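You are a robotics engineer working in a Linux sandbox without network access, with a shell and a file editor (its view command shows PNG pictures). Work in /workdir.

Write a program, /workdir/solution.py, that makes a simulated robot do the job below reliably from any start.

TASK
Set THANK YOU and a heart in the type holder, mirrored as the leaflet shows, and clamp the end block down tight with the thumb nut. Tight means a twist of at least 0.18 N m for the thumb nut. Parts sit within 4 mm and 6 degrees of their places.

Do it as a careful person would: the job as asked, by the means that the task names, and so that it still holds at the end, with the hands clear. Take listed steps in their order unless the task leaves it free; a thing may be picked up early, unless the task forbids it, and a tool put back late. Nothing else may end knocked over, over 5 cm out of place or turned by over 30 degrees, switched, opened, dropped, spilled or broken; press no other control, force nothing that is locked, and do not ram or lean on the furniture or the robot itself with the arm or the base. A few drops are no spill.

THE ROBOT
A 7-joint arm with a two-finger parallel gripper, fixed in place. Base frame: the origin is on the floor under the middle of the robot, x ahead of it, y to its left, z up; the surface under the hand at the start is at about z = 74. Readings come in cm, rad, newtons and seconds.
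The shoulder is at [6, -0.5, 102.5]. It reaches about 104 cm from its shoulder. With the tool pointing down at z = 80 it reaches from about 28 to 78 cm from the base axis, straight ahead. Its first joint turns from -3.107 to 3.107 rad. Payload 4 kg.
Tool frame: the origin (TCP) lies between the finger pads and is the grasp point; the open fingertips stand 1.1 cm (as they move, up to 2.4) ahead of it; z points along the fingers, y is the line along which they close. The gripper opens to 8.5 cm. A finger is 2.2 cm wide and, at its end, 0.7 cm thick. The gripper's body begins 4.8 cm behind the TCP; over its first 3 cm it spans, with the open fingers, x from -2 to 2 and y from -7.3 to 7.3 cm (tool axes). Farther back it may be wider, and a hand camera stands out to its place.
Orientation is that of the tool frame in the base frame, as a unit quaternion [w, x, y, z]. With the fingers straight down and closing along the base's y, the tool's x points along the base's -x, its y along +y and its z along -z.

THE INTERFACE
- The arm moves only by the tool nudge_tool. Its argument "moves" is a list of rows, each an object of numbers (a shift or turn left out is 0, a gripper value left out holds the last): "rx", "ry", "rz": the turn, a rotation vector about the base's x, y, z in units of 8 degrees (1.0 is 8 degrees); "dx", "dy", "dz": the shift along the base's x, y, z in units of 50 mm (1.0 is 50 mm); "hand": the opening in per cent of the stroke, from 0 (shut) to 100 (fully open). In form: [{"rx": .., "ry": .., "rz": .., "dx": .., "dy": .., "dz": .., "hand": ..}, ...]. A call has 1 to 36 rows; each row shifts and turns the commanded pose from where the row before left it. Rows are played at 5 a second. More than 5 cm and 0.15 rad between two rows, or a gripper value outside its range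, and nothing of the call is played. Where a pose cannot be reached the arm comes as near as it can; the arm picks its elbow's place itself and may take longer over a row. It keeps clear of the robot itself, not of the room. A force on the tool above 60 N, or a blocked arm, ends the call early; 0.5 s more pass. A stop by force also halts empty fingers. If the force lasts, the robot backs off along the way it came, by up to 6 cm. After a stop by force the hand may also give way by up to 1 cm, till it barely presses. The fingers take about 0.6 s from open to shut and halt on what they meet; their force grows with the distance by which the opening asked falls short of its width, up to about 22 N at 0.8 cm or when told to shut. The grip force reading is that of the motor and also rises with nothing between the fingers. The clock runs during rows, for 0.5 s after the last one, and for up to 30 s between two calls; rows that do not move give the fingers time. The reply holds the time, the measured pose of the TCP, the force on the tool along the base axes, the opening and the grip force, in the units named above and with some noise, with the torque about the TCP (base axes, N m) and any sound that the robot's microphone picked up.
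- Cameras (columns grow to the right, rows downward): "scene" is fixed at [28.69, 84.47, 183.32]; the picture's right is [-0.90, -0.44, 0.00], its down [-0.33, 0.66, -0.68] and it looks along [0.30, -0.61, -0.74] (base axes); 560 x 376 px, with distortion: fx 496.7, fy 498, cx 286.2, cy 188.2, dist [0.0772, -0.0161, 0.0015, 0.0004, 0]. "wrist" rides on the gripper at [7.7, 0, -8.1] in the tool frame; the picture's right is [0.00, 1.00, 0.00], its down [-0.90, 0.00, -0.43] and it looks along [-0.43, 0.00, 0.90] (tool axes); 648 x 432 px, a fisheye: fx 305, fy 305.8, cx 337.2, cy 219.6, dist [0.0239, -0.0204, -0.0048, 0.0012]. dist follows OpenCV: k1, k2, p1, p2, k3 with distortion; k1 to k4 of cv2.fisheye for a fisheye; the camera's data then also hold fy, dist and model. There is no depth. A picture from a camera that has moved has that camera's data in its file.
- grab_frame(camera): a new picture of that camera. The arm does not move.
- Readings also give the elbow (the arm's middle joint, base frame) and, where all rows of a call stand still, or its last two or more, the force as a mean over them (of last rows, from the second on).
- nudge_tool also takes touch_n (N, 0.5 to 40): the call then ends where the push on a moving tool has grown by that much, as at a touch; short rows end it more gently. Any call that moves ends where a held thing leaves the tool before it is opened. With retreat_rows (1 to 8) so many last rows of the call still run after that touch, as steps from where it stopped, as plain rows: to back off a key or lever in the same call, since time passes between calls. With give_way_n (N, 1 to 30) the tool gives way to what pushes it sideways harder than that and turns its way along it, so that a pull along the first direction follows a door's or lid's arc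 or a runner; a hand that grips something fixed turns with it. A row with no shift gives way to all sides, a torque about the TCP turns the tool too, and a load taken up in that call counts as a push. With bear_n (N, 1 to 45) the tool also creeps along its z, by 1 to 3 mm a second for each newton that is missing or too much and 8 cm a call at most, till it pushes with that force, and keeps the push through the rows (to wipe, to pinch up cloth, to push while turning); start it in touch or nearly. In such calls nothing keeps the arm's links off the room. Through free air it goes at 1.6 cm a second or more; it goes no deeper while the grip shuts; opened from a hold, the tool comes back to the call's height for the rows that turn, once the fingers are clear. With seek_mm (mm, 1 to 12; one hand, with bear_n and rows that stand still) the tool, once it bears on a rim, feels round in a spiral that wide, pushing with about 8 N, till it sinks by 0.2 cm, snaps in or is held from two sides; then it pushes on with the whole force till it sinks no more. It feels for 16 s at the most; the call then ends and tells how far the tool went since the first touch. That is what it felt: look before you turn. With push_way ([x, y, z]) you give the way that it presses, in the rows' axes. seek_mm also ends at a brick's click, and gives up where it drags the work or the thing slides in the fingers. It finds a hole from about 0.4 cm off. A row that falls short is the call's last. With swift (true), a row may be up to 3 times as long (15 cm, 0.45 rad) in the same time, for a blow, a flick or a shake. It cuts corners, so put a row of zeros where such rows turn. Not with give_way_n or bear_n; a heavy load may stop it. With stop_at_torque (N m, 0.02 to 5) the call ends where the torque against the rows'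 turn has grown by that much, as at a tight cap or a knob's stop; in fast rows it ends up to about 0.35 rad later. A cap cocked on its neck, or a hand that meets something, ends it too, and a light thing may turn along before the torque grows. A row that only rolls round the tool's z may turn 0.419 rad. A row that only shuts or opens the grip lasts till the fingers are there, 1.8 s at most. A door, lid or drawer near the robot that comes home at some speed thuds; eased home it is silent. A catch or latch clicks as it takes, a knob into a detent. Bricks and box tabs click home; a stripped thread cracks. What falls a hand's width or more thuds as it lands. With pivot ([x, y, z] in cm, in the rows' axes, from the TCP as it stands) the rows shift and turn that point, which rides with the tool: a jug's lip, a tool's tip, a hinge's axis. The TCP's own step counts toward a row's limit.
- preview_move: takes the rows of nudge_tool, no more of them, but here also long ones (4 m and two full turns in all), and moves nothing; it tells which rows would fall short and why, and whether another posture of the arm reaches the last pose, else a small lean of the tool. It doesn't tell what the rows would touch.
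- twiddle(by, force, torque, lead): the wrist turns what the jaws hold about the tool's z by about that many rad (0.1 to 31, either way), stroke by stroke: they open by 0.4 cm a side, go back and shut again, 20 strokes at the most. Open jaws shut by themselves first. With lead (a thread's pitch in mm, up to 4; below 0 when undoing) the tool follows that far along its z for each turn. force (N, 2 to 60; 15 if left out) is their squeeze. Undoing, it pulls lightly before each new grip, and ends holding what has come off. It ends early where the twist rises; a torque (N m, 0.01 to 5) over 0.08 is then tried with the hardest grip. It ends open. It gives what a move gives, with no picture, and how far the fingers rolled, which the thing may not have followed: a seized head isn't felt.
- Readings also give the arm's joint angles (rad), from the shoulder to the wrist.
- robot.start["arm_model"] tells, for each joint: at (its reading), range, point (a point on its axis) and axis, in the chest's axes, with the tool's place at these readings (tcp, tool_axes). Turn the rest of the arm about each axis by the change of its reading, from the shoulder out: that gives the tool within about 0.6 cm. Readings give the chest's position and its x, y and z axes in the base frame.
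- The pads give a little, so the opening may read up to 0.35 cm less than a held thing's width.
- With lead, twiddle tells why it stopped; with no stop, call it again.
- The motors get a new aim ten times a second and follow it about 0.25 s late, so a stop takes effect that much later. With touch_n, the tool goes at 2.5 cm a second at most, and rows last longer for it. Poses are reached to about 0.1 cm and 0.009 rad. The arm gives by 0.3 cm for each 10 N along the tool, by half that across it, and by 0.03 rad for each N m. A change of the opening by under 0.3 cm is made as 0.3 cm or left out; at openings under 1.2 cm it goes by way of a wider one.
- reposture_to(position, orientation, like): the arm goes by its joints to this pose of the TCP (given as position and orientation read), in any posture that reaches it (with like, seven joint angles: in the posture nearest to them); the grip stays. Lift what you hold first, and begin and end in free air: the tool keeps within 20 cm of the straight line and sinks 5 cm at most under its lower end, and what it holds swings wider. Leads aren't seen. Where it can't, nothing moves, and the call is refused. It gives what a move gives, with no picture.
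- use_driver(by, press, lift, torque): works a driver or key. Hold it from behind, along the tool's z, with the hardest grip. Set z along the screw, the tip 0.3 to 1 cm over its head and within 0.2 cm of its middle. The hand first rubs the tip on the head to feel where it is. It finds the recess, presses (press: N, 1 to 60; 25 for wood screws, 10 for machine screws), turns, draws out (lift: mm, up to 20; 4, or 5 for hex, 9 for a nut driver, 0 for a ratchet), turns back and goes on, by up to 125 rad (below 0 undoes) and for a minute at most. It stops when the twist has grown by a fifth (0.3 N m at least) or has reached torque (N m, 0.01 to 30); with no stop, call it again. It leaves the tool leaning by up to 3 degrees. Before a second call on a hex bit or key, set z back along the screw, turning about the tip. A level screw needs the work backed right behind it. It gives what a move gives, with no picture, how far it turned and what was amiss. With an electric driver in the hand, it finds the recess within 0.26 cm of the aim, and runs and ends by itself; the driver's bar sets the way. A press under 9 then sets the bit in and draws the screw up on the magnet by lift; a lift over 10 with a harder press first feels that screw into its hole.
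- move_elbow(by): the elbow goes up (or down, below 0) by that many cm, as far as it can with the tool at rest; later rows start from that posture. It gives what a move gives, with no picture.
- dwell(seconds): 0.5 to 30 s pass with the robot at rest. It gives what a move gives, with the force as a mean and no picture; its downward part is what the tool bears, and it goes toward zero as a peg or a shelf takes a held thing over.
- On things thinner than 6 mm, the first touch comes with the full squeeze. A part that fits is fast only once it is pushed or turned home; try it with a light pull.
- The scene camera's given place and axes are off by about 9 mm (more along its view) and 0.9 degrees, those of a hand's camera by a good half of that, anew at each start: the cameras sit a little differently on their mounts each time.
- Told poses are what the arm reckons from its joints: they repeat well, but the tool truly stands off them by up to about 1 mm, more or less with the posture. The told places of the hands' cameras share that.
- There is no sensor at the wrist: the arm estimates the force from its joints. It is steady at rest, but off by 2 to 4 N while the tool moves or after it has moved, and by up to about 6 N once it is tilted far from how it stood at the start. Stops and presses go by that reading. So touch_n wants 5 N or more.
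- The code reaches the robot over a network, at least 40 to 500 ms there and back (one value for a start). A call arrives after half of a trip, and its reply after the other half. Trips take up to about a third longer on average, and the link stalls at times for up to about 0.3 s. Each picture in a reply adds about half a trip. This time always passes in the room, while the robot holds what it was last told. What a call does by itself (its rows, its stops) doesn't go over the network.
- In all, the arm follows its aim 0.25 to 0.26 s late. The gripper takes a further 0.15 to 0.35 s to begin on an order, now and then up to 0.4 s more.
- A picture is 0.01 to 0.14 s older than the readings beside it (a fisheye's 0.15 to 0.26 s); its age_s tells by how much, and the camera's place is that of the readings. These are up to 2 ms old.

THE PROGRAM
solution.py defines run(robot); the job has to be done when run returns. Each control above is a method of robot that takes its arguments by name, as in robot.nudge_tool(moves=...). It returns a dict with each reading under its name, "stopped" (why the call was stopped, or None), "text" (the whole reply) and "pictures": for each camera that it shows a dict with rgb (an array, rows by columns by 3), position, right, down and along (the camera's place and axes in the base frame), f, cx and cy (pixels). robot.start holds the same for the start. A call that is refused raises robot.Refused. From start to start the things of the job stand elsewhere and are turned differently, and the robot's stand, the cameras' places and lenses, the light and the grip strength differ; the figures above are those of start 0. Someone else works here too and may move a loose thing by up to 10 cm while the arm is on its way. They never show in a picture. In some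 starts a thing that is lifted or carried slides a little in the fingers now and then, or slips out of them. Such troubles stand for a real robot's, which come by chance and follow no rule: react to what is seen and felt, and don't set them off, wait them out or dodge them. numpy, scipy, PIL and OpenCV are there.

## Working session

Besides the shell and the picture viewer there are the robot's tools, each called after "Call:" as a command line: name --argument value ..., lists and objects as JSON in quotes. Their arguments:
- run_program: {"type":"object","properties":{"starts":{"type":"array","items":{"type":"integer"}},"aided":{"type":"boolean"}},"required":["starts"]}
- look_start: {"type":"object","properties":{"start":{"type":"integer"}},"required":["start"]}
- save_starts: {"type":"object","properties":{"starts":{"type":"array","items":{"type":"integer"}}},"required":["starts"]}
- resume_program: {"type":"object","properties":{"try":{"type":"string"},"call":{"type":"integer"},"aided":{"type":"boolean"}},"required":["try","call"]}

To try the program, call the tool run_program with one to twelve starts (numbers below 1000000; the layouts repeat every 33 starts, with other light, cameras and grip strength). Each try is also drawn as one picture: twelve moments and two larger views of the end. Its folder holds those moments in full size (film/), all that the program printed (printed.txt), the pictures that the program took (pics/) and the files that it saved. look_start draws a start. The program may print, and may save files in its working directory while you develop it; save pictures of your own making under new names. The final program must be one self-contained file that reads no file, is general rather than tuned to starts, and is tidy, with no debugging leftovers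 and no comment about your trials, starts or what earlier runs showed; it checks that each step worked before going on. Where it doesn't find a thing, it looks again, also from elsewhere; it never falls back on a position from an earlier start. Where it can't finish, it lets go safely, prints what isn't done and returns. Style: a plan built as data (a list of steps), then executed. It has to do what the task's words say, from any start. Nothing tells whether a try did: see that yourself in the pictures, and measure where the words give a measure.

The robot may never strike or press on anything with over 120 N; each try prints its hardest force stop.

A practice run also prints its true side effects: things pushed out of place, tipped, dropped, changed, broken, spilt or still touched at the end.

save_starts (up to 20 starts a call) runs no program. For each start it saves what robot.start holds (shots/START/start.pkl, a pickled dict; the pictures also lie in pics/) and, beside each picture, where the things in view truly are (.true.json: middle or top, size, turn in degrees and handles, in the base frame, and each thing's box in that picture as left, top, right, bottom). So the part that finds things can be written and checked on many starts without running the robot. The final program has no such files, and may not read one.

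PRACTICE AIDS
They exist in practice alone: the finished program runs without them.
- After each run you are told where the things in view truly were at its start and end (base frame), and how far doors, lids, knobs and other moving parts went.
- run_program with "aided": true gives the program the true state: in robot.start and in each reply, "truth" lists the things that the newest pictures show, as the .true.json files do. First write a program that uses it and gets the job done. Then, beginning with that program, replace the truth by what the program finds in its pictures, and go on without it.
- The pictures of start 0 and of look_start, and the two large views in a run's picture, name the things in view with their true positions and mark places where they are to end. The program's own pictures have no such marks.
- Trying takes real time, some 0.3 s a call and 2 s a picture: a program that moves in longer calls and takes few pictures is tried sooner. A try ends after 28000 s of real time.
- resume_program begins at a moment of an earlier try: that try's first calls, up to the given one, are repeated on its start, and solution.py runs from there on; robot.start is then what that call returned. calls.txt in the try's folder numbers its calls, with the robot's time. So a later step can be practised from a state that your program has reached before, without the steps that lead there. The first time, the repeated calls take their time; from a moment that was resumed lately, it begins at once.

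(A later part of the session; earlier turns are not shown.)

```bash
cd /workdir && cat src/c_shapes.py src/f_plan.py
```

```text
# -------------------------------------------------------------------------------------- shapes

BRASS, GOLD, DARK, BLACK, PALE, RED, WOOD = range(7)    # colour classes
CREASE, CONTOUR, GLYPH = range(3)                       # kinds of edge


def oval(a, b, start=0, end=360, count=24, y=0):
    angles = np.radians(np.linspace(start, end, count, endpoint=abs(end - start) < 360))
    return list(zip(a * np.cos(angles), y + b * np.sin(angles)))


def mirrored(half):
    return half + [(-x, y) for x, y in reversed(half) if x]


# The type faces as seen from above, in 0.1 mm, with the gold on the left of each outline.
GLYPHS = {
    "T": [mirrored([(18, -85), (18, 55), (62, 55), (62, 85)])],
    "H": [mirrored([(33, -15), (33, -85), (71, -85), (71, 85), (33, 85), (33, 15)])],
    "A": [mirrored([(32, -53), (44, -85), (80, -85), (19, 85)]), [(0, 42), (22, -22), (-22, -22)]],
    "N": [[(-72, -85), (-36, -85), (35, 24), (35, -85), (72, -85), (72, 85), (36, 85), (-35, -24), (-35, 85),
           (-72, 85)]],
    "K": [[(-69, -85), (-25, -85), (32, -8), (32, -85), (69, -85), (69, 85), (32, 85), (32, 12), (-23, 85),
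           (-66, 85), (0, 2)]],
    "Y": [mirrored([(18, -85), (18, -15), (73, 85), (35, 85), (0, 14)])],
    "O": [oval(84, 85), oval(47, 53, 360, 0)],
    "U": [oval(68, 62, 180, 360, 9, -23) + [(68, 85), (31, 85)] + oval(31, 31, 360, 180, 7, -22)
          + [(-31, 85), (-68, 85)]],
    "heart": [mirrored([(0, -83), (16, -60), (50, -30), (78, -2), (92, 26), (89, 52), (72, 74), (45, 82), (18, 72),
                        (0, 46)])],
    "L": [[(-45, -85), (45, -85), (45, 85), (9, 85), (9, -55), (-45, -55)]],
    "E": [[(-50, -85), (50, -85), (50, 85), (-50, 85), (-50, 55), (13, 55), (13, 15), (-43, 15), (-43, -15),
           (13, -15), (13, -55), (-50, -55)]],
    "V": [mirrored([(21, -85), (82, 85), (45, 85), (0, -44)])],
}


def glyph_depth(name, points):
    """How far points of a block's top lie inside its glyph; below 0 outside."""
    mask = cv2.fillPoly(np.zeros((301, 301), np.uint8),
                        [np.round(np.add(loop, 150)).astype(np.int32) for loop in GLYPHS[name]], 1)
    depth = cv2.distanceTransform(mask, cv2.DIST_L2, 5) - cv2.distanceTransform(1 - mask, cv2.DIST_L2, 5)
    column, row = np.moveaxis(np.round(points[..., :2] * 100 + 150).astype(int), -1, 0)
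    return depth[row, column] / 100


class Thing:
    """A rigid thing: its solid, samples of its edges and of its skin, and where it was last seen.

    A row of edges holds a point, the edge's direction, the two faces' normals and the kind of edge.
    A row of skin holds a point, its normal, the area that it stands for and its colour class.
    """

    def __init__(self, name, *spans):
        self.name, self.solid, self.pose = name, Boxes.spanning(*spans), None
        self.edges, self.skin = np.zeros((0, 13)), np.zeros((0, 8))
        self.symmetries = [np.eye(3)]

    def add_edge(self, start, end, normal, other_normal, kind=CREASE, step=0.2):
        way = np.subtract(end, start)
        count = max(1, round(np.linalg.norm(way) / step))
        rows = [[*(start + way * (i + 0.5) / count), *unit(way), *normal, *other_normal, kind] for i in range(count)]
        self.edges = np.vstack([self.edges, rows])

    def add_loop(self, outline, z, kind=CREASE, facing=UP, walled=False, step=0.2):
        for a, b in zip(outline, outline[1:] + outline[:1]):
            wall = unit(np.array([b[1] - a[1], a[0] - b[0], 0])) if walled else facing
            self.add_edge(np.array([*a, z]), np.array([*b, z]), facing, wall, kind, step)

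    def add_prism(self, outline, bottom, top, colour, kind):
        """The edges and the skin of an upright prism round the z axis."""
        corners, rise = np.array([[x, y, bottom] for x, y in outline]), (top - bottom) * UP
        sides = np.roll(corners, -1, 0) - corners
        normals = unit(np.cross(sides, UP))
        for corner, side, normal, before in zip(corners, sides, normals, np.roll(normals, 1, 0)):
            self.add_edge(corner, corner + rise, normal, before, kind)
            shares = (0.5,) if kind == CONTOUR else (0.12, 0.5, 0.88)
            area = np.linalg.norm(side) * rise[2] / (3 * len(shares))
            self.add_skin([corner + side * along + rise * up for along in shares for up in (0.125, 0.5, 0.875)],
                          normal, area, colour)
        for z, facing in ((top, UP), (bottom, -UP)):
            self.add_loop(outline, z, facing=facing, walled=True)
            points = plane_grid(frame(z * UP), 1.4, 1.4, 0.56).reshape(-1, 3)
            inside = (((points[:, None] - corners) * normals).sum(2) < -0.08).all(1)
            self.add_skin(points[inside], facing, 0.56 ** 2, colour)

    def add_skin(self, points, normal, area, colour):
        self.skin = np.vstack([self.skin, [[*point, *normal, area, colour] for point in points]])

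    @property
    def centre(self):
        return self.pose[:3, 3]

    def boxes(self):
        return self.solid.at(self.pose)


def rectangle(xs, ys):
    return [(xs[0], ys[0]), (xs[1], ys[0]), (xs[1], ys[1]), (xs[0], ys[1])]


def make_part(name):
    """A loose part, with its frame in the middle of its body."""
    size = {END: END_SIZE, NUT: (2 * NUT_RADIUS, 2 * NUT_RADIUS, NUT_HEIGHT)}.get(name) or (
        WIDTHS[name], TYPE_DEPTH, TYPE_HEIGHT if name in GLYPHS else SPACE_HEIGHT)
    spans, top = [(-length / 2, length / 2) for length in size], size[2] / 2
    part = Thing(name, [*spans[:2], (-top, top + RELIEF * (name in GLYPHS))])
    part.size, part.colour = np.array(size), BRASS if name in WIDTHS else DARK
    if name == NUT:
        part.add_prism(oval(NUT_RADIUS, NUT_RADIUS), BOSS_HEIGHT - top, top, DARK, CONTOUR)
        part.skin = part.skin[(part.skin[:, 5] > -0.5) | (np.hypot(*part.skin[:, :2].T) > BOSS_RADIUS + 0.3)]
        part.add_loop(oval(BOSS_RADIUS, BOSS_RADIUS), -top, facing=-UP)
        part.add_skin([(x, y, -top) for x, y in oval(0.53, 0.53, count=8)], -UP, 0.3, PALE)
    else:
        part.add_prism(rectangle(*spans[:2]), -top, top, part.colour, CREASE)
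    if name in GLYPHS:
        for loop in GLYPHS[name]:
            part.add_loop([(x / 100, y / 100) for x, y in loop], top + RELIEF, GLYPH, step=0.12)
        part.skin = part.skin[part.skin[:, 5] < 0.5]
        face = plane_grid(frame(top * UP), size[0] / 2 - 0.12, size[1] / 2 - 0.15, 0.07).reshape(-1, 3)
        depth = glyph_depth(name, face)
        for points, colour in ((face[depth > 0.1] + RELIEF * UP, GOLD), (face[depth < -0.19], DARK)):
            part.add_skin(points[np.linspace(0, len(points) - 1, 24).astype(int)], UP, size[0] * size[1] / 48, colour)
    elif name != "space":
        for sign in (1, -1):
            part.add_loop(oval(HOLE_RADIUS[name], HOLE_RADIUS[name], count=16), sign * top, facing=sign * UP)
            part.add_skin([(x, y, sign * top) for x, y in oval(0.13, 0.13, count=5)], sign * UP, 0.3, BLACK)
    spins = 24 if name == NUT else 2 if name in ("H", "N", "O", "space", END) else 1
    flips = (0, 180) if name in ("space", END) else (0,)
    part.symmetries = [turn("zx", [360 * i / spins, flip]) for flip in flips for i in range(spins)]
    return part


def make_holder():
    plate = ((-22.55, 1.95), (-3.2, 3.2), (0, FLOOR))
    rails = [((-21.15, 0), ys, (FLOOR, RAIL_TOP)) for ys in ((1.33, 2.1), (-2.1, -1.33))]
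    stop = ((0, 1.4), (-2.1, 2.1), (FLOOR, 2.5))
    stud = ((STUD_X - 0.25, STUD_X + 0.25), (-0.25, 0.25), (FLOOR, STUD_TOP))
    holder = Thing("type holder", plate, *rails, stop, stud)
    for (xs, ys, zs), bevel in zip((plate, *rails, stop), (0.1, 0.02, 0.02, 0.03)):
        holder.add_loop(rectangle(np.add(xs, (bevel, -bevel)), np.add(ys, (bevel, -bevel))), zs[1], step=0.3)
    return holder


def make_case():
    xs, ys, rim = (-12.5, 12.5), (-6.75, 6.75), (0, 0.9)
    return Thing("type case", (xs, ys, (0, CASE_FLOOR)), (xs, (-6.75, -6.3), rim), (xs, (6.3, 6.75), rim),
                 ((-12.5, -12.05), ys, rim), ((12.05, 12.5), ys, rim))


# -------------------------------------------------------------------------------- grasp planning

TILTS = np.arange(-30, 61, 7.5)
OFFSETS = np.array([(along, 0, deep) for along in np.arange(-1.0, 1.01, 0.1) for deep in np.arange(-0.5, 1.11, 0.1)])
FINGER_PLAY = 1.2       # how much wider than a part the fingers open


@dataclass
class Transfer:
    """One way to move a part: how it sits in the hand, and the pose it is to be put down in."""
    hold: np.ndarray
    width: float
    target: np.ndarray
    into_holder: bool
    cramped: bool = False   # whether the fingers would touch other things


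def grip_lines(part):
    """The directions that the fingers can close along, each with the part's width there and a cost."""
    axes = part.pose[:3, :3]
    if part.name != NUT:
        lines = [(sign * axes[:, i], 2 * part.solid.halves[0, i], 3.0 * (i == 2)) for i in range(3) for sign in (1, -1)]
    elif abs(axes[2, 2]) > 0.99:
        lines = [(axes @ (x, y, 0), 2 * NUT_RADIUS, 0) for x, y in oval(1, 1, count=12)]
    else:
        lines = [(sign * line, width, cost) for sign in (1, -1) for line, width, cost in (
            (unit(np.cross(axes[:, 2], UP)), 2 * NUT_RADIUS, 0), (axes[:, 2], NUT_HEIGHT, 3.0))]
    return [line for line in lines if abs(line[0][2]) < 0.75]


def pad_cover(part, hand):
    """For each offset of the fingertips from the part's middle: the share of the part between the pads."""
    shares = np.linspace(-0.9, 0.9, 7)
    points = np.array(list(itertools.product(shares, repeat=3))) * part.size / 2
    if part.name == NUT:
        points = np.linspace(BOSS_HEIGHT - NUT_HEIGHT / 2, NUT_HEIGHT / 2, 25)[:, None] * UP
    x, _, z = (points @ part.pose[:3, :3].T @ hand[:3, :3]).T
    return (ramp(abs(x - OFFSETS[:, :1]), 1.2, 0.9) * ramp(z - OFFSETS[:, 2:], 0.15, -0.15)).mean(1)


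def resting(part, axes, spot):
    """The part's pose with these axes, standing on a spot."""
    return frame(spot - UP * part.solid.at(frame(axes=axes)).corners()[..., 2].min(), axes)


def ways_to_put(part, hold, goal, spot):
    """(cost, part's pose, into the holder) for a part that sits so in the hand.

    It can go straight to its goal, or onto a free spot of the table, as upright as may be, for a new grip.
    """
    for symmetry in part.symmetries:
        target = goal @ frame(axes=symmetry)
        hand = target[:3, :3] @ hold[:3, :3].T
        if abs(hand[2, 1]) < 0.05 and TILTS[0] - 4 < heading((-hand[2, 2], hand[2, 0])) < 46:
            yield 0.6 * (1 + hand[:, 0] @ goal[:3, 0]), target, True
    outward = unit((spot - SHOULDER) * [1, 1, 0])
    for up in np.vstack([np.eye(3), -np.eye(3)]):
        x, y, z = hold[:3, :3] @ up
        flips = 1 - max(up @ symmetry[:, 2] for symmetry in part.symmetries)
        if abs(y) > 0.05 or not TILTS[0] - 4 < heading((-z, x)) < TILTS[-1] + 4:
            continue
        for turned in range(60, 301, 30):
            axes = turn("ZY", [heading(outward) - turned, heading((-z, x))]) @ DOWN @ hold[:3, :3]
            yield 14 + 12 * flips + 3 * abs(axes[:, 2] @ outward), resting(part, axes, spot), False


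def transfers(part, goal, spot, scene, overhang):
    """Yields the ways to move a part toward its goal, the best first."""
    def fit_fingers(hands, width):
        sweep = hand_boxes(width + FINGER_PLAY, width - 0.3)
        room = np.min([sweep.at(hand).clearance(scene, OFFSETS @ hand[:3, :3].T) for hand in hands], axis=0)
        cover = pad_cover(part, hands[0])
        costs = (np.interp(cover, (0, 0.12, 0.3, 1), (40, 6, 2.1, 0)) + np.interp(room, (-1, -0.1, 0.15), (200, 10, 0))
                 + 0.5 * abs(OFFSETS[:, 0]))
        return costs.min(), frame(OFFSETS[costs.argmin()]), room[costs.argmin()] < -0.1

    queue, order = [], itertools.count()
    for line, width, line_cost in grip_lines(part):
        for tilt in TILTS:
            angles = heading(line) - 90, np.degrees(np.arcsin(line[2])), tilt
            pick = hand_frame(np.r_[part.boxes().centres[0], angles])
            if not within_reach(hand_pose(pick)):
                continue
            hold = np.linalg.inv(pick) @ part.pose
            pick_cost = line_cost + 0.03 * (abs(tilt) + abs(angles[1])) + overhang(pick)
            for cost, target, into_holder in ways_to_put(part, hold, goal, spot):
                poses = hand_pose(pick), hand_pose(target @ np.linalg.inv(hold))
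                if within_reach(poses[1]):
                    cost += pick_cost + 0.03 * abs(poses[1][5]) + 0.004 * abs(poses[1][3] - poses[0][3])
                    cost += ramp(np.linalg.norm(shoulder_to_wrist(poses[1])), REACH[1] - 3, REACH[1])
                    heapq.heappush(queue, (cost, next(order), False, Transfer(hold, width, target, into_holder)))
    while queue and queue[0][0] < 80:
        cost, _, fitted, transfer = heapq.heappop(queue)
        if fitted:
            yield transfer
            continue
        hands = [pose @ np.linalg.inv(transfer.hold) for pose in (part.pose, transfer.target)]
        extra, offset, transfer.cramped = fit_fingers(hands, transfer.width)
        transfer.hold = np.linalg.inv(offset) @ transfer.hold
        heapq.heappush(queue, (cost + extra + overhang(hands[1]), next(order), True, transfer))
```

```bash
cd /workdir && cat src/d_vision.py
```

```text
# -------------------------------------------------------------------------------------- vision

def table_tint(rgb):
    """The colour of the table, which fills most of a picture taken from high up."""
    colour = np.median(rgb[20:240:3, 150:520:3].reshape(-1, 3), axis=0)
    return colour / colour.mean()


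class View:
    """One picture of the wrist camera, with its colours sorted into classes."""

    def __init__(self, picture, mount, tint, hand):
        self.focal = np.array([picture["f"], picture["fy"]])
        self.middle, self.lens = np.array([picture["cx"], picture["cy"]]), np.array(picture["dist"])
        axes = np.transpose([picture[key] for key in ("right", "down", "along")])
        self.told = frame(picture["position"], Rotation.from_matrix(axes).as_matrix())
        self.hand = hand
        self.remount(mount)
        self.sort_colours(picture["rgb"] / tint)

    def remount(self, mount):
        """Corrects the camera's told place by a shift and a turn in its own axes."""
        true = self.told @ frame(mount[:3], Rotation.from_rotvec(mount[3:6], degrees=True).as_matrix())
        self.eye, self.axes = true[:3, 3], true[:3, :3]

    def sort_colours(self, rgb):
        rgb = cv2.GaussianBlur(rgb.astype(np.float32), (0, 0), 0.7)
        sample = rgb[10:250:4, 60:600:4].reshape(-1, 3)
        grey = np.ptp(sample, axis=1) < 0.15 * sample.max(1)
        rgb /= np.percentile(sample[grey] if grey.sum() > 100 else sample, 65)
        red, green, blue = np.log(rgb + 0.06).transpose(2, 0, 1)
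        light, warm, yellow = rgb.mean(2), red - blue, 2 * green - red - blue
        brass = ramp(yellow, 0.06, 0.26) * ramp(warm, 0.25, 0.5)
        glare = ramp(light, 0.7, 1) * ramp(yellow, 0.02, 0.08) * ramp(warm, 0.04, 0.12)
        shade = light / cv2.blur(cv2.morphologyEx(light, cv2.MORPH_CLOSE, np.ones((81, 81))), (41, 41)).clip(0.75, 1.1)
        self.classes = np.dstack([brass,
                                  np.maximum(brass * ramp(light, 0.25, 0.45), glare),
                                  ramp(shade, 0.72, 0.48) * ramp(abs(warm), 0.6, 0.35),
                                  ramp(shade, 0.24, 0.12),
                                  ramp(shade, 0.4, 0.65),
                                  ramp(-yellow, 0.4, 0.7) * ramp(warm, 0.4, 0.7),
                                  ramp(warm, 0.18, 0.36) * ramp(abs(yellow + 0.05), 0.35, 0.2)]).astype(np.float16)
        self.light = light
        self.channels = np.dstack([np.sqrt(rgb / 3), 0.15 * brass]).astype(np.float32)
        rows, columns = np.indices(light.shape)
        self.lit = np.hypot(columns - self.middle[0], rows - self.middle[1]) < 1.04 * self.focal[0]
        self.lit[:3], self.lit[-3:], self.lit[:, :3], self.lit[:, -3:] = False, False, False, False

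    def project(self, points):
        local = (points - self.eye) @ self.axes
        radius = np.hypot(local[..., 0], local[..., 1]) + 1e-9
        angle = np.minimum(np.arctan2(radius, local[..., 2]), 1.4)
        bent = angle * np.polyval([*self.lens[::-1], 1], angle ** 2)
        return local[..., :2] * (bent / radius)[..., None] * self.focal + self.middle

    def read(self, image, pixels):
        """An image's values at the nearest pixels."""
        column, row = np.moveaxis(np.rint(pixels).astype(int), -1, 0)
        return image[row.clip(0, image.shape[0] - 1), column.clip(0, image.shape[1] - 1)]

    def sample(self, image, pixels):
        """An image's interpolated values at a two-dimensional array of pixels."""
        return cv2.remap(image.astype(np.float32, copy=False), pixels.astype(np.float32), None, cv2.INTER_LINEAR)

    def uncovered(self, things=()):
        """The pixels that show neither the hand nor one of the things."""
        mask = np.zeros(self.lit.shape, np.uint8)
        for boxes, margin in [(self.hand, 0.3)] + [(thing.boxes(), 0.1) for thing in things]:
            for corners in boxes.grown(margin).corners():
                points = np.concatenate([corners[:, None] * share + corners * (1 - share) for share in (0.25, 0.5)])
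                points = points.reshape(-1, 3)
                points = points[unit(points - self.eye) @ self.axes[:, 2] > 0.2]
                if len(points):
                    cv2.fillConvexPoly(mask, cv2.convexHull(np.rint(self.project(points)).astype(np.int32)), 1)
        return self.lit & (mask == 0)


def find_edges(thing, pose, view, blockers, span):
    """Looks for a thing's visible edges up to span pixels beside where the pose puts them.

    Gives the edges' rows, their normals in the picture, their offsets along these, and their strengths.
    """
    edges, points = thing.edges, apply(pose, thing.edges[:, :3])
    sight = unit(view.eye - points) @ pose[:3, :3]
    first, second = (edges[:, 6:9] * sight).sum(1), (edges[:, 9:12] * sight).sum(1)
    pixels = view.project(points)
    along = view.project(apply(pose, edges[:, :3] + 0.02 * edges[:, 3:6])) - pixels
    facing = np.maximum(first, second) > np.where(edges[:, 12] == GLYPH, 0.4, 0.15)
    seen = np.where(edges[:, 12] == CONTOUR, first * second < 0, facing)
    seen &= view.read(view.lit, pixels) & (abs((edges[:, 3:6] * sight).sum(1)) < 0.96)
    seen &= Boxes.joined([view.hand, blockers.grown(-0.1)]).first_hit(view.eye, points) > 0.99
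    normals = unit(along[seen, ::-1] * [1, -1])
    if not seen.any():
        return edges[seen], normals, np.zeros(0), np.zeros(0)
    steps = np.arange(-span - 1, span + 1.1, 0.5)
    profiles = view.sample(view.channels, pixels[seen, None] + steps[:, None] * normals[:, None])
    slopes = profiles[:, 2:] - profiles[:, :-2]
    slopes = np.where(edges[seen, 12:] == GLYPH, slopes[..., :3].sum(2).clip(0) / 3 ** 0.5,
                      np.linalg.norm(slopes, axis=2))
    before, here, after = slopes[:, :-2], slopes[:, 1:-1], slopes[:, 2:]
    merit = np.where((here >= before) & (here > after), here, 0) * np.exp(-(steps[2:-2] / span) ** 2)
    best = np.arange(len(merit)), merit.argmax(1)
    between = (before - after)[best] / np.minimum((before - 2 * here + after)[best], -1e-9) / 4
    strength = np.where(merit[best] > 0, ramp(here[best], 0.006, 0.04), 0)
    return edges[seen], normals, steps[2:-2][best[1]] + between.clip(-0.5, 0.5), strength


def fit_edges(thing, start, views, blockers, spread, axes=np.eye(3), spans=(6, 4, 3, 2, 2)):
    """Moves a thing from the start pose till its edges lie on those in the pictures.

    spread tells how far it may be off, along and round the axes. Gives the pose and the share of edges found.
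    """
    def moved(change):
        change = change * spread
        spin = Rotation.from_rotvec(axes @ change[3:], degrees=True).as_matrix()
        return frame(start[:3, 3] + axes @ change[:3], spin @ start[:3, :3])

    change, support = np.zeros(6), 0.0
    for span in spans:
        poses = [moved(change)] + [moved(change + 0.01 * step) for step in np.eye(6)]
        slopes, offsets, strengths = [], [], []
        for view in views:
            edges, normals, offset, strength = find_edges(thing, poses[0], view, blockers, span)
            across = np.array([(view.project(apply(pose, edges[:, :3])) * normals).sum(1) for pose in poses])
            slopes.append((across[1:] - across[0]).T / 0.01)
            offsets.append(offset)
            strengths.append(strength)
        slopes, offsets, strengths = map(np.concatenate, (slopes, offsets, strengths))
        if len(offsets) < 15:
            return start, 0.0
        step = np.zeros(6)
        for _ in range(5):
            weights = 0.4 * strengths / (1 + ((offsets - slopes @ step) / (0.3 * span)) ** 2)
            step = np.linalg.solve(slopes.T * weights @ slopes + np.eye(6), slopes.T @ (weights * offsets) - change)
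        change = change + step
        support = np.mean(ramp(strengths, 0, 0.5) * ramp(abs(offsets - slopes @ step), 1.5, 0.7))
    return moved(change), support


class Evidence:
    """What some views show of a part's colours, where neither the hand nor another part explains it.

    A part whose place is about known may stand in front of the others.
    """

    def __init__(self, part, views, others, scene, in_front=False):
        self.part, self.views, self.scene = part, views, scene
        self.free = [view.uncovered(others) for view in views]
        self.shown = [view.uncovered() for view in views] if in_front else self.free
        self.own = [free * (view.classes[..., :DARK].max(2) if part.colour == BRASS else view.classes[..., DARK])
                    for view, free in zip(views, self.free)]
        self.random = np.random.default_rng(len(views))

    def likeness(self, poses):
        """For each pose: 1 if the part's colours fill its outline and end there, down to -1 if they are absent."""
        skin, edges = self.part.skin, self.part.edges[self.part.edges[:, 12] != GLYPH][::3]
        halo = edges[:, :3] + 0.3 * unit(edges[:, 6:9] + edges[:, 9:12])
        turns, centres = poses[:, :3, :3], poses[:, :3, 3]
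        points = np.vstack([skin[:, :3], halo]) @ turns.transpose(0, 2, 1) + centres[:, None]
        total, seen = 0, 0
        for view, own, shown in zip(self.views, self.own, self.shown):
            sight = np.einsum("pi,pij->pj", unit(view.eye - centres), turns)
            area = (sight @ skin[:, 3:6].T).clip(0) * skin[:, 6]
            rim = (sight @ edges[:, 6:9].T) * (sight @ edges[:, 9:12].T) < 0
            on_skin, on_halo = np.split(view.project(points), [len(skin)], axis=1)
            area = view.read(shown, on_skin) * area / area.sum(1, keepdims=True)
            colours = view.read(view.classes, on_skin)[:, np.arange(len(skin)), skin[:, 7].astype(int)]
            total += (2 * area * colours - area).sum(1)
            total -= (rim / rim.sum(1, keepdims=True).clip(1) * view.read(own, on_halo)).sum(1)
            seen += area.sum(1)
        return total / np.maximum(seen, 0.6 * len(self.views))

    def spots(self, grid, step, count):
        """The points of a level grid where the views agree best on a patch of the part's size and colour."""
        votes = sum(view.read(np.dstack([own, shown]).astype(np.float32), view.project(grid))
                    for view, own, shown in zip(self.views, self.own, self.shown))
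        agreed = (votes[..., 0] / np.maximum(votes[..., 1], min(2, len(self.views)))) ** 2
        blob = cv2.GaussianBlur(agreed, (0, 0), 0.6 / step) - 1.5 * cv2.GaussianBlur(agreed, (0, 0), 3 / step)
        peaks = np.argwhere((blob == cv2.dilate(blob, np.ones((round(3 / step),) * 2))) & (blob > 0.05))
        return [grid[tuple(peak)] for peak in sorted(peaks, key=lambda peak: -blob[tuple(peak)])[:count]]

    def climb(self, poses, scales, keep, settle, level):
        """Improves the best poses by random trials of shrinking size; gives the best ones first."""
        poses = settle(poses, level)
        poses = poses[np.argsort(-self.likeness(poses))[:keep]]
        for scale in scales:
            trials = np.repeat(poses[:, None], 16, 1)
            spins = self.random.normal(0, 0.6 * scale, (len(poses) * 15, 3)) * (UP if level else 1)
            spins = Rotation.from_rotvec(spins).as_matrix().reshape(-1, 15, 3, 3)
            trials[:, 1:, :3, :3] = spins @ poses[:, None, :3, :3]
            trials[:, 1:, :3, 3] += self.random.normal(0, scale, (len(poses), 15, 3))
            trials = settle(trials.reshape(-1, 4, 4), level)
            poses = trials[self.likeness(trials).reshape(-1, 16).argmax(1) + 16 * np.arange(len(poses))]
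        return poses[np.argsort(-self.likeness(poses))]

    def best_pose(self, spot):
        """The part's pose near a spot, flat on any of its faces or leaning, and a score up to 2 for it."""
        ground = self.scene.grown([-0.15, -0.15, 0]).heights(plane_grid(frame(spot), 6, 6, 0.1))

        def settle(poses, level):
            points = self.part.edges[::3, :3] @ poses[:, :3, :3].transpose(0, 2, 1) + poses[:, None, :3, 3]
            column, row = np.rint(60 + (points - spot)[..., :2] * [10, -10]).astype(int).clip(0, 120).transpose(2, 0, 1)
            rise = (ground[row, column] - points[..., 2]).max(1)
            poses[:, 2, 3] += rise if level else (rise - 0.1).clip(0)
            return poses

        def scatter(attitudes):
            poses = np.tile(np.eye(4), (len(attitudes), 1, 1))
            poses[:, :3, :3] = turn("z", self.random.uniform(0, 360, (len(poses), 1))) @ attitudes
            poses[:, :3, 3] = spot + self.random.normal(0, 0.6, (len(poses), 3))
            return poses

        def refit(pose, spread, bonus):
            pose, support = fit_edges(self.part, pose, self.views, self.scene, spread, spans=(5, 3, 2, 2))
            afloat = self.part.solid.at(pose).clearance(self.scene)[0] > 0.4
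            return self.likeness(pose[None])[0] + support + bonus - 0.5 * afloat, pose

        results = []
        for face in turn("xy", [(0, 0), (90, 0), (-90, 0), (0, 90), (0, -90), (180, 0)]):
            best = self.climb(scatter(np.tile(face, (400, 1, 1))), (0.3, 0.2, 0.12), 6, settle, True)[0]
            for spin in (0, 90, 180, 270):
                start = frame(best[:3, 3], turn("z", spin) @ best[:3, :3])
                start = self.climb(start[None], (0.15, 0.1, 0.06), 1, settle, True)[0]
                results.append(refit(start, [0.3, 0.3, 0, 0, 0, 10], 0.08))
        poses = self.climb(scatter(Rotation.random(1500, self.random).as_matrix()), (0.3, 0.3, 0.2, 0.2, 0.12), 24,
                           settle, False)
        poses = np.array([pose @ frame(axes=quarter) for pose in poses[:3] for quarter in QUARTER_TURNS])
        for pose in self.climb(poses, (0.15, 0.1, 0.1, 0.06, 0.06), 24, settle, False)[:8]:
            results.append(refit(pose, [0.3, 0.3, 0.3, 10, 10, 10], 0))
        score, pose = max(results, key=lambda result: result[0])
        up = pose[:3, :3] @ pose[2, :3].round()
        if np.linalg.norm(up - UP) < 0.1:
            pose = frame(pose[:3, 3], Rotation.align_vectors([UP], [up])[0].as_matrix() @ pose[:3, :3])
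        return score, pose


def read_type(view, top):
    """Reads the glyphs that stand upright in the frame top, at its height: name -> (middle, score)."""
    step = 0.06
    grid = plane_grid(top, 15, 9, step)
    pixels = view.project(grid)
    picture = view.sample(view.light, pixels)
    free = view.read(view.uncovered(), pixels) & (unit(view.eye - grid)[..., 2] > 0.65)
    golden = cv2.blur(view.sample(view.classes[..., GOLD], pixels), (25, 25)) > 0.08
    usable, maps = cv2.erode((free * 1).astype(np.uint8), np.ones((33, 33))) & golden, {}
    for name in GLYPHS:
        face = plane_grid(frame(), step * (WIDTHS[name] / 2 // step), 18 * step, step)
        template = cv2.GaussianBlur(ramp(glyph_depth(name, face), -0.03, 0.03).astype(np.float32), (0, 0), 1.0)
        margins = [(length // 2,) * 2 for length in template.shape]
        maps[name] = np.pad(cv2.matchTemplate(picture, template, cv2.TM_CCOEFF_NORMED), margins) * usable
    found = {}
    while maps:
        name = max(maps, key=lambda key: maps[key].max())
        scores = maps.pop(name)
        if scores.max() < 0.75:
            break
        found[name] = grid[np.unravel_index(scores.argmax(), scores.shape)].copy(), scores.max()
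        taken = np.linalg.norm(grid - found[name][0], axis=2) < 1.6
        for other in maps.values():
            other[taken] = 0
    return found


def patches(views, colour, grid, step, size):
    """Level rectangles of one colour that the views agree on, the nearest to the size first, as frames."""
    votes = np.zeros(grid.shape[:2] + (2,))
    for view in views:
        free = view.uncovered()
        votes += view.read(np.dstack([view.classes[..., colour] * free, free]), view.project(grid))
    mask = (votes[..., 0] > 0.5 * np.maximum(votes[..., 1], 1)).astype(np.uint8)
    mask = cv2.morphologyEx(mask, cv2.MORPH_CLOSE, np.ones((1 + 2 * round(min(size) / 8 / step),) * 2))
    found = []
    for contour in cv2.findContours(mask, cv2.RETR_EXTERNAL, cv2.CHAIN_APPROX_NONE)[0]:
        points = grid[contour[:, 0, 1], contour[:, 0, 0]]
        middle, sides, yaw = cv2.minAreaRect(points[:, :2].astype(np.float32))
        if (sides[0] > sides[1]) != (size[0] > size[1]):
            sides, yaw = sides[::-1], yaw + 90
        misfit = abs(np.log((np.array(sides) + step) / size)).sum()
        if misfit < 1.0:
            found.append((misfit, frame([*middle, points[0, 2]], turn("z", yaw))))
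    return [pose for _, pose in sorted(found, key=lambda entry: entry[0])]


def channel_yaw(views, stop):
    """The holder's yaw: the way from the red stop in which the views show the sharpest parallel lines."""
    strip = plane_grid(frame([-11, 0, 0]), 8, 3.6, 0.1)[:, ::4]

    def sharpness(yaw):
        grid, total = apply(frame(stop, turn("z", yaw)), strip), 0
        for view, mask in zip(views, masks):
            pixels = view.project(grid)
            free = view.read(mask, pixels)
            steps = np.diff(view.sample(view.light, pixels), axis=0).clip(-0.04, 0.04) * (free[1:] & free[:-1])
            total += abs(steps.sum(1)).sum()
        return total

    masks = [view.uncovered() for view in views]
    rough = max(np.arange(0, 360, 1.0), key=sharpness)
    return max(rough + np.arange(-1, 1.01, 0.1), key=sharpness)


def adjust_mount(sightings, mount, height):
    """The camera's mount, and the height of the glyphs, that best explain (view, name, pixel) sightings.

    The sightings also carry a first guess of each glyph's place. Gives the places too, and the misfit in pixels.
    """
    places = {name: place[:2] for _, name, _, place in sightings}
    names, views = list(places), list(dict.fromkeys(view for view, *_ in sightings))
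    groups = [(view, [names.index(s[1]) for s in sightings if s[0] is view],
               np.array([s[2] for s in sightings if s[0] is view])) for view in views]

    def misfit(values):
        points = np.c_[values[7:].reshape(-1, 2), np.full(len(names), values[6])]
        errors = []
        for view, indices, pixels in groups:
            view.remount(values)
            errors.append((view.project(points[indices]) - pixels).ravel())
        return np.concatenate(errors + [0.3 * values[:6], [values[6] - height]])

    result = least_squares(misfit, np.r_[mount, height, np.ravel(list(places.values()))], loss="soft_l1", f_scale=0.5)
    error = np.median(abs(misfit(result.x)))
    return result.x[:6], result.x[6], dict(zip(names, result.x[7:].reshape(-1, 2))), error
```

```bash
cd /workdir && cat src/e_arm.py; cat dev/tail.py; cat dev/drop.py; cat /tmp/t36.py /tmp/t39.py; cat /tmp/t16.py
```

```text
# ----------------------------------------------------------------------------------------- arm

class Arm:
    """Moves the hand through hand poses, and keeps the pose that it was last told."""

    def __init__(self, robot):
        self.robot, self.reading = robot, robot.start
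        self.pose = hand_pose(self.frame)
        self.gripped = None     # the width of what it holds
        self.astray = False     # whether it has fallen short of a pose since it last took its home posture

    @property
    def frame(self):
        axes = Rotation.from_quat(np.roll(self.reading["orientation"], -1)).as_matrix()
        return frame(self.reading["position"] + TCP_TO_TIP * axes[:, 2], axes)

    @property
    def opening(self):
        return self.reading["width"]

    def rows(self, path, step, spin):
        """Rows of about step cm and spin degrees through the hand poses of a path, kept within reach."""
        poses = [self.pose] + [drawn_in(pose) for pose in spaced([self.pose, *path], step, spin)[1:]]
        tools = [hand_frame(pose) @ frame(-TCP_TO_TIP * UP) for pose in spaced(poses, 1.3 * step, 1.02 * spin)]
        rows = []
        for before, after in zip(tools, tools[1:]):
            turned = Rotation.from_matrix(after[:3, :3] @ before[:3, :3].T).as_rotvec(degrees=True)
            values = np.r_[(after - before)[:3, 3] / 5, turned / 8]
            rows.append(dict(zip(("dx", "dy", "dz", "rx", "ry", "rz"), values.tolist())))
        return rows

    def play(self, rows, **options):
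        """Plays rows till one is stopped; says whether the hand got to their end. Notices a lost part."""
        for first in range(0, len(rows), 36):
            self.reading = self.robot.nudge_tool(moves=rows[first:first + 36], **options)
            if self.reading["stopped"]:
                break
        arrived = not self.reading["stopped"]
        if arrived and (np.linalg.norm(self.frame[:3, 3] - self.pose[:3]) > 1.0
                        or angle_between(self.frame, hand_frame(self.pose)) > 5):
            arrived, self.astray = False, True
        if not arrived:
            self.pose = hand_pose(self.frame)
        if self.gripped and self.opening < self.gripped - 0.4:
            self.gripped = None
            raise Missed("a part left the fingers")
        return arrived

    def feel(self, path, step, settle=False, **options):
        """Follows a path that may end early, as at a touch; says whether it went all the way.

        Rows are relative, so small errors add up; after settling, later rows count from the measured pose.
        """
        rows = self.rows(path, step, 8) + [{"dx": 0.0}] * settle
        self.pose = drawn_in(path[-1])
        arrived = self.play(rows, **options)
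        if settle:
            self.pose = hand_pose(self.frame)
        return arrived

    def move(self, path, step=3.5, **options):
        if not self.feel(path, step, **options):
            raise Missed(self.reading["stopped"] or "the arm fell short of a pose")

    def move_exactly(self, pose, step):
        """Goes to a pose and makes up for what the arm misses it by."""
        self.move([pose], step, settle=True)
        if np.linalg.norm(self.pose[:2] - pose[:2]) > 0.03:
            self.move([pose], step)

    def lower(self, height):
        """Brings the fingertips slowly down to a height, or to a touch."""
        self.feel([lifted(self.pose, height - self.pose[2])], 0.12, touch_n=6)

    def slide(self, place, way):
        """Moves the fingertips slowly along a way till they are abreast of a place, or to a touch."""
        for _ in range(3):
            rest = (place - self.frame[:3, 3]) @ way
            if abs(rest) < 0.05 or not self.feel([self.pose + np.r_[rest * way, 0, 0, 0]], 0.08, touch_n=7):
                break

    def can_follow(self, path):
        try:
            return "would fall short" not in self.robot.preview_move(moves=self.rows(path, 20, 20)[:36])["text"]
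        except self.robot.Refused:
            return False

    def open(self, width):
        self.gripped = None
        if abs(self.opening - width) > 0.25:
            self.play([{"hand": min(100.0, 100 * width / STROKE)}])

    def grip(self, width):
        """Shuts the fingers; says whether they met something of that width."""
        self.play([{"hand": 0.0}])
        if abs(self.opening - width) < 0.35:
            self.gripped = self.opening
        return self.gripped is not None

    def go_home(self):
        """Takes the posture that all the work starts from: elbow up, hand down, last joint mid-range."""
        home = np.array([54, 8, TABLE_GUESS + 22, -90, 0, 0], float)
        tool = hand_frame(home) @ frame(-TCP_TO_TIP * UP)
        if self.pose[2] < home[2] - 1:
            self.feel([lifted(self.pose, home[2] - self.pose[2])], 3.0)
        self.astray = False
        try:
            self.reading = self.robot.reposture_to(
                position=tool[:3, 3].tolist(), like=[0.1, 0.6, 0, 1.3, 0, 1.3, 1.57],
                orientation=np.roll(Rotation.from_matrix(tool[:3, :3]).as_quat(), 1).tolist())
            self.pose = hand_pose(self.frame)
        except self.robot.Refused:
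            self.feel(route(self.pose, home)[1:], 3.0)


class Turner:
    """Turns the thumb nut, with the fingertips passing over a point of the stud's axis.

    Angles count from the middle of a stroke. Where the stud is far off, the hand leans and the strokes are short.
    """
    OPEN = 2 * NUT_RADIUS + 1.0

    def __init__(self, arm, point):
        self.arm, self.point, self.turned = arm, point, 0.0
        for self.lean, self.half in itertools.product(range(0, 41, 2), (75, 45, 30)):
            if all(within_reach(self.pose_at(angle)) for angle in (-self.half, 0, self.half)):
                return
        raise Failed("the stud is out of reach")

    def pose_at(self, angle):
        """A leaning hand takes the nut near the low corners of its pads."""
        pose = np.r_[self.point, heading(self.point - SHOULDER) - 180 + angle, 0, self.lean]
        pose[:2] += hand_frame(pose)[:2, 0] * min(self.lean / 25, 0.5)
        return lifted(pose, 1.1 * np.sin(np.radians(self.lean)))

    @property
    def angle(self):
        return self.arm.pose[3] - self.pose_at(0)[3]

    def swing(self, end, **options):
        """Turns the hand to an angle; says whether it got there with what it held."""
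        start, holding = self.angle, self.arm.gripped
        angles = np.linspace(start, end, 2 + int(abs(end - start) / 7.5))[1:]
        try:
            return self.arm.feel([self.pose_at(angle) for angle in angles], 1.0, **options)
        except Missed:
            return False
        finally:
            self.turned += max(start - self.angle, 3) if holding else 0

    def grip_at(self, angle):
        self.swing(angle)
        self.arm.move_exactly(self.pose_at(angle), 1.0)
        if not self.arm.grip(2 * NUT_RADIUS):
            raise Failed("the thumb nut isn't on the stud")

    def stroke(self):
        """One stroke; says whether the nut ran freely."""
        self.grip_at(self.half)
        free = self.swing(-self.half, stop_at_torque=1.5 * TIGHT)
        self.arm.open(self.OPEN)
        return free

    def strain(self):
        """Turns on in short steps till the nut takes the twist aimed at; gives the greatest twist that it took.

        Torque readings scatter and have an offset: four make one measure, and the same steps with open fingers
        give the zero. A weak grip slips first, and the twist then rises and falls with the knurls.
        """
        steps, idle, twists, peak = np.arange(15, -19, -3), [], [], 0.0
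        self.swing(18)
        for angle in steps:
            self.swing(angle)
            idle.append(self.arm.reading["wrist_torque"][2])
        self.grip_at(18)
        for angle in steps:
            if peak > TWIST_AIM or not self.swing(angle):
                break
            twists.append(self.arm.reading["wrist_torque"][2] - np.mean(idle))
            peak = max(peak, sum(twists[-4:]) / 4)
        self.arm.open(self.OPEN)
        return peak



# ---- development wrapper (not part of the final program)
import pickle as _pk, time as _tm, traceback as _tb
_LOG=open('log.txt','w'); _SH=[]; _ST={'truth':{},'tag':'','job':None}
np.set_printoptions(suppress=True,linewidth=200,precision=2)
def _log(*a): print('[%.0f]'%_ST['job'].arm.reading['time'],*a,file=_LOG,flush=True)
def _short(n):
    if n.startswith('letter'): return n.split()[1].upper()
    return {'heart type block':'heart','blank space block':'space'}.get(n,n)
def _tr(n):
    t=_ST['truth'].get(n); return '' if not t else f"TRUE {t['centre']} y{t.get('yaw')} t{t.get('tilt')}"
def _ps(T): return 'None' if T is None else f"{T[:3,3].round(2)} y{heading(T[:,0]):.1f} up{T[2,:3].round(2)}"
class _Rob:
    def __init__(s,r): s._r=r; s.start=r.start; s.Refused=r.Refused; s.n=0
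    def __getattr__(s,k):
        f=getattr(s._r,k)
        def g(**kw):
            s.n+=1; r=f(**kw)
            for t in r.get('truth') or []: _ST['truth'][_short(t['name'])]=t
            if k=='grab_frame':
                j=_ST['job']; d=dict(r['pictures']['wrist']); d['jpg']=cv2.imencode('.png',d.pop('rgb'))[1]
                d.update(tag=_ST['tag'],call=s.n,truth=r.get('truth'),reading={a:b for a,b in j.arm.reading.items() if a not in('pictures','text','truth','arm_model')},
                   mount=j.mount,tint=j.tint,table=j.table,poses={t.name:t.pose for t in (j.holder,j.case,*j.parts.values())},carried=j.carried and (j.carried[0].name,j.carried[1]))
                _SH.append(d)
            elif k=='preview_move':
                if 'would fall short' in r['text'] or not _ST.get('pv'): _log('preview',r['text'][:200].replace('\n',' | ')); _ST['pv']=1
            else:
                snd=[l[:80] for l in r['text'].split('\n') if 'sound' in l or 'heard' in l or 'microphone' in l]
                if r['stopped'] or snd: _log('  call',s.n,'STOP',(r['stopped'] or '')[11:58],r['position'],r['wrist_force'],snd)
            return r
        return g
def _wrap(cls,name,before=None,after=None):
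    f=getattr(cls,name)
    def g(self,*a,**k):
        old=_ST['tag']
        if before: before(self,*a)
        try: r=f(self,*a,**k)
        except (Missed,Failed) as e:
            if not getattr(e,'told',0): _log('RAISE',type(e).__name__,e,'in',name); e.told=1
            raise
        finally: _ST['tag']=old
        if after: after(self,r,*a)
        return r
    setattr(cls,name,g)
def _tag(t):
    def b(self,*a): _ST['tag']=t+' '+(getattr(a[0],'name',str(a[0])) if a and not isinstance(a[0],np.ndarray) else '')
    return b
_fe=fit_edges
def fit_edges(*a,**k):
    r=_fe(*a,**k); _ST['sup']=r[1]; _ST['fit']=r[0]; return r
_lk=Evidence.likeness
def _lk2(self,p):
    r=_lk(self,p); _ST['lk']=r[0]; return r
Evidence.likeness=_lk2
def _b_place(self,n): _ST['tag']='place '+n; _log('PLACE',n,'call',self.arm.robot.n,'shot',len(_SH),'cpu',round(_tm.process_time()))
_wrap(Job,'place',_b_place)
_wrap(Job,'survey_case',_tag('sweep'))
_wrap(Job,'calibrate',_tag('calib'),lambda s,r,*a:_log('calib',r,s.mount,round(s.table,3),'case',_ps(s.case.pose),_tr('type case'),'missing',[n for n in WIDTHS if s.parts[n].pose is None]))
_wrap(Job,'survey_holder',_tag('holder'),lambda s,r:_log('holder',apply(s.holder.pose,[-10.3,0,0]),round(heading(s.holder.pose[:,0]),2),_tr('type holder')))
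_wrap(Job,'track',None,lambda s,r,p,v:(not r or not _ST['tag'].startswith('calib')) and _log('  track',p.name,r,'sup %.2f lk %.2f'%(_ST['sup'],_ST.get('lk',0)),_ps(_ST['fit']),_tr(p.name)))
_wrap(Evidence,'best_pose',None,lambda s,r,sp:_log('    cand',s.part.name,np.round(sp,1),'%.2f'%r[0],_ps(r[1])))
_wrap(Job,'spot',None,lambda s,r,p,*a:_log('  spot',p.name,r,_ps(p.pose),_tr(p.name)))
_wrap(Job,'search',lambda s,p,pl:(_tag('search')(s,p),_log('SEARCH',p.name,pl,'call',s.arm.robot.n,'shot',len(_SH))))
_wrap(Job,'next_move',None,lambda s,q,p,m:(lambda p,r:_log('  choose',p.name,hand_pose(p.pose@np.linalg.inv(r.hold)),'->',hand_pose(r.target@np.linalg.inv(r.hold)),r.into_holder,'w',r.width,'cramped' if r.cramped else '','hold',r.hold[:3,3]))(*q))
_wrap(Job,'pick',_tag('pick')); _wrap(Job,'put',_tag('put')); _wrap(Job,'check',_tag('check')); _wrap(Job,'tighten',lambda s:_log('TIGHTEN call',s.arm.robot.n))
_wrap(Job,'check_hold',lambda s,*a:_ST.update(h=s.carried[1]),lambda s,r,*a:_log('  hold',s.carried[1][:3,3],'d',s.carried[1][:3,3]-_ST['h'][:3,3],'ang %.1f'%angle_between(s.carried[1],_ST['h']),'est',(s.arm.frame@s.carried[1])[:3,3],_tr(s.carried[0].name)))
_wrap(Job,'refit_holder',None,lambda s,r,*a:_log('  holder',apply(s.holder.pose,[-10.3,0,0]),'%.2f'%_ST['sup']))
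_wrap(Job,'fit_holder',None,lambda s,r,*a:_log(' fit_holder',r,apply(s.holder.pose,[-10.3,0,0]),round(heading(s.holder.pose[:,0]),2),'%.2f'%_ST['sup'],_tr('type holder')))
_wrap(Job,'release',lambda s,pose,w:_log('  release err',(s.arm.frame@s.carried[1])[:3,3]-pose[:3,3],'goal',pose[:3,3],s.arm.reading['wrist_force'],_tr(s.carried[0].name)))
_wrap(Job,'let_go',lambda s:_log('LET_GO',s.arm.pose,s.arm.opening))
_wrap(Turner,'strain',None,lambda s,r:_log('  strain','%.2f'%r,'turned %.0f'%s.turned,_tr(NUT)))
_wrap(Turner,'stroke',None,lambda s,r:(not r or s.turned<160) and _log('  stroke',r,'lean',s.lean,s.half,'turned %.0f'%s.turned,_tr(NUT)))
_ji=Job.__init__
def _ji2(self,r): _ji(self,r); _ST['job']=self
Job.__init__=_ji2
_run=run
def run(robot):
    try: _run(_Rob(robot))
    except Exception: _log(_tb.format_exc()); print(_tb.format_exc()[-600:])
    finally:
        _log('END cpu',round(_tm.process_time()),{n:(t['centre'],t.get('yaw'),t.get('tilt')) for n,t in _ST['truth'].items()})
        _pk.dump(_SH,open('shots.pkl','wb'))

# ---- fault injection for practice: lets some parts fall on the way
_NAMES=['T','H','A','O','heart']
PLAN=PLAN[:2]+[('set '+n,'place',(n,)) for n in _NAMES]+[('check','check',(_NAMES,))]+[('set '+n,'place',(n,)) for n in (END,NUT)]
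_DR={'rng':None,'todo':_NAMES+['A',END,NUT]}
_put0=Job.put
def _put_drop(self,part,transfer):
    if _DR['rng'] is None: _DR['rng']=np.random.default_rng(int(abs(self.mount[0])*1e6))
    rng=_DR['rng']
    if part.name in _DR['todo'] and transfer.into_holder:
        _DR['todo'].remove(part.name)
        end=hand_pose(transfer.target@np.linalg.inv(self.carried[1])); start=self.arm.pose
        mid=start+(end-start)*(rng.uniform(0.03,0.35) if part.name in 'TH' else rng.uniform(0.3,1.0)); mid[2]=self.table+rng.uniform(5,6.5); mid[5]=min(45,mid[5]+rng.uniform(5,40))
        self.cruise(mid,1.3)
        self.arm.open(self.arm.opening+1.0)
        _log('DROP',part.name,self.arm.pose)
        raise Missed('test drop')
    return _put0(self,part,transfer)
Job.put=_put_drop
exec(open('/tmp/t16.py').read().split("if __name__")[0])
run,names=sys.argv[1],sys.argv[2].split(','); N=int(sys.argv[3])
S=shots(run); i=0
while i<len(S):
    p=S[i]
    if p['tag'].startswith('search') and p['tag'][7:] in names:
        n=p['tag'][7:]; J=job_of(p); V=[mkview(q,J.mount,J.tint) for q in S[i:i+N]]; part=J.parts[n]
        t=[t for q in S[i:i+N] for t in q['truth'] if short(t['name'])==n][-1]; i+=N
        c=np.array(t['centre']); sc=J.scene(part); ev=Evidence(part,V,J.others(part),sc); s,best=ev.best_pose(c)
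        res=[]
        for q in QUARTER_TURNS:
            pose=best@frame(axes=q); foot=np.r_[best[:2,3],part.solid.at(best).corners()[...,2].min()]
            pose=resting(part,pose[:3,:3],foot); pose,sup=fit_edges(part,pose,V,sc,[0.3,0.3,0,0,0,10],spans=(5,3,2,2)); lk=ev.likeness(pose[None])[0]
            res.append((sup+lk,sup,lk,pose[:3,2].round(0).astype(int).tolist(),round(heading(pose[:,2]))))
        res.sort(reverse=True)
        print(n,'true t',t['tilt'],'best %.2f'%s,best[2,:3].round(1),' | '.join('%.2f+%.2f %s'%(r[1],r[2],'up' if r[3][2]>0 else 'down' if r[3][2]<0 else 'side%d'%r[4]) for r in res[:6]))
    else: i+=1
exec(open('/tmp/t16.py').read().split("if __name__")[0])
D=[]
for run in sorted(glob.glob('runs/018*')):
    S=shots(run[5:]); i=0; seen=set()
    while i<len(S):
        p=S[i]
        if p['tag'].startswith('search') and all(q['tag']==p['tag'] for q in S[i:i+5]) and i+5<len(S):
            n=p['tag'][7:]; ts=[t for q in S[i:i+5] for t in q['truth'] if short(t['name'])==n]
            est=S[i+5]['poses'][n]
            if ts and n in GLYPHS and est is not None and np.linalg.norm(est[:3,3]-ts[-1]['centre'])<1 and (n,*np.round(ts[-1]['centre'])) not in seen:
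                seen.add((n,*np.round(ts[-1]['centre'])))
                D.append(dict(run=run[-2:],name=n,truth=ts[-1],est=est,shots=[{k:v for k,v in q.items() if k!='rgb'} for q in S[i:i+5]]))
            i+=5
        else: i+=1
pickle.dump(D,open('/tmp/tumbles.pkl','wb')); print(len(D))
ims=[]
for k,d in enumerate(D):
    t=round(np.degrees(np.arccos(np.clip(d['est'][2,2],-1,1))))
    if abs(t-d['truth']['tilt'])>20:
        print(k,d['run'],d['name'],t,d['truth']['tilt'],d['truth']['centre'],d['truth']['yaw'])
        for p in d['shots']:
            p=dict(p,rgb=cv2.imdecode(p['jpg'],1)); v=mkview(p,p['mount'],p['tint']); ims.append(draw(v,[],2,(d['est'][:3,3],45)))
save('/tmp/v.png',ims[:35],5)
exec(open('/workdir/dev/lib.py').read())
class R:
    start={'position':[50,0,100],'orientation':[0,0.707,0.707,0],'width':8.5}
def job_of(p):
    J=Job(R()); J.table=p['table']; J.mount=p['mount']; J.tint=p['tint']
    for t in (J.holder,J.case,*J.parts.values()): t.pose=p['poses'][t.name]
    return J
def score(J,part,pose,views):
    sc=J.scene(part); q,s=fit_edges(part,pose,views,sc,[0.3,0.3,0,0,0,5]); return s,Evidence(part,views,[],sc).likeness(q[None])[0],np.linalg.norm(q[:3,3]-pose[:3,3])
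if __name__=='__main__':
  for run in sys.argv[1:]:
    S=shots(run); good=[];bad=[];goodput=[]
    for i,p in enumerate(S):
        tag=p['tag'].split(' ',1)
        if tag[0] not in('pick','place') or p['carried']: continue
        J=job_of(p); part=J.parts[tag[1]]
        if part.pose is None: continue
        v=mkview(p,p['mount'],p['tint'])
        g=score(J,part,part.pose,[v])
        if tag[0]=='place': goodput.append((part.name,g))
        else: good.append((part.name,g))
        if g[0]<0.5: continue
        foot=part.centre-UP*part.size[2]/2
        for nm,ax in (('z90',turn('z',90)),('z180',turn('z',180)),('x90',turn('x',90)),('y90',turn('y',90)),('x180',turn('x',180)),('shift',None)):
            if ax is not None and min(angle_between(ax,s) for s in part.symmetries)<5: continue
            pose=frame([0.9,0.9,0])@part.pose if ax is None else resting(part,part.pose[:3,:3]@ax,foot)
            bad.append((part.name+nm,score(J,part,pose,[v])))
    f=lambda L:' '.join(f"{n}:{s:.2f}/{l:.2f}" for n,(s,l,d) in L)
    print(run,'\n pick',f(sorted(good,key=lambda x:x[1][0])[:5]),'\n put ',f(sorted(goodput,key=lambda x:x[1][0])[:5]),'\n bad ',f(sorted(bad,key=lambda x:-x[1][0]-max(x[1][1],-0.1))[:9]))
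```

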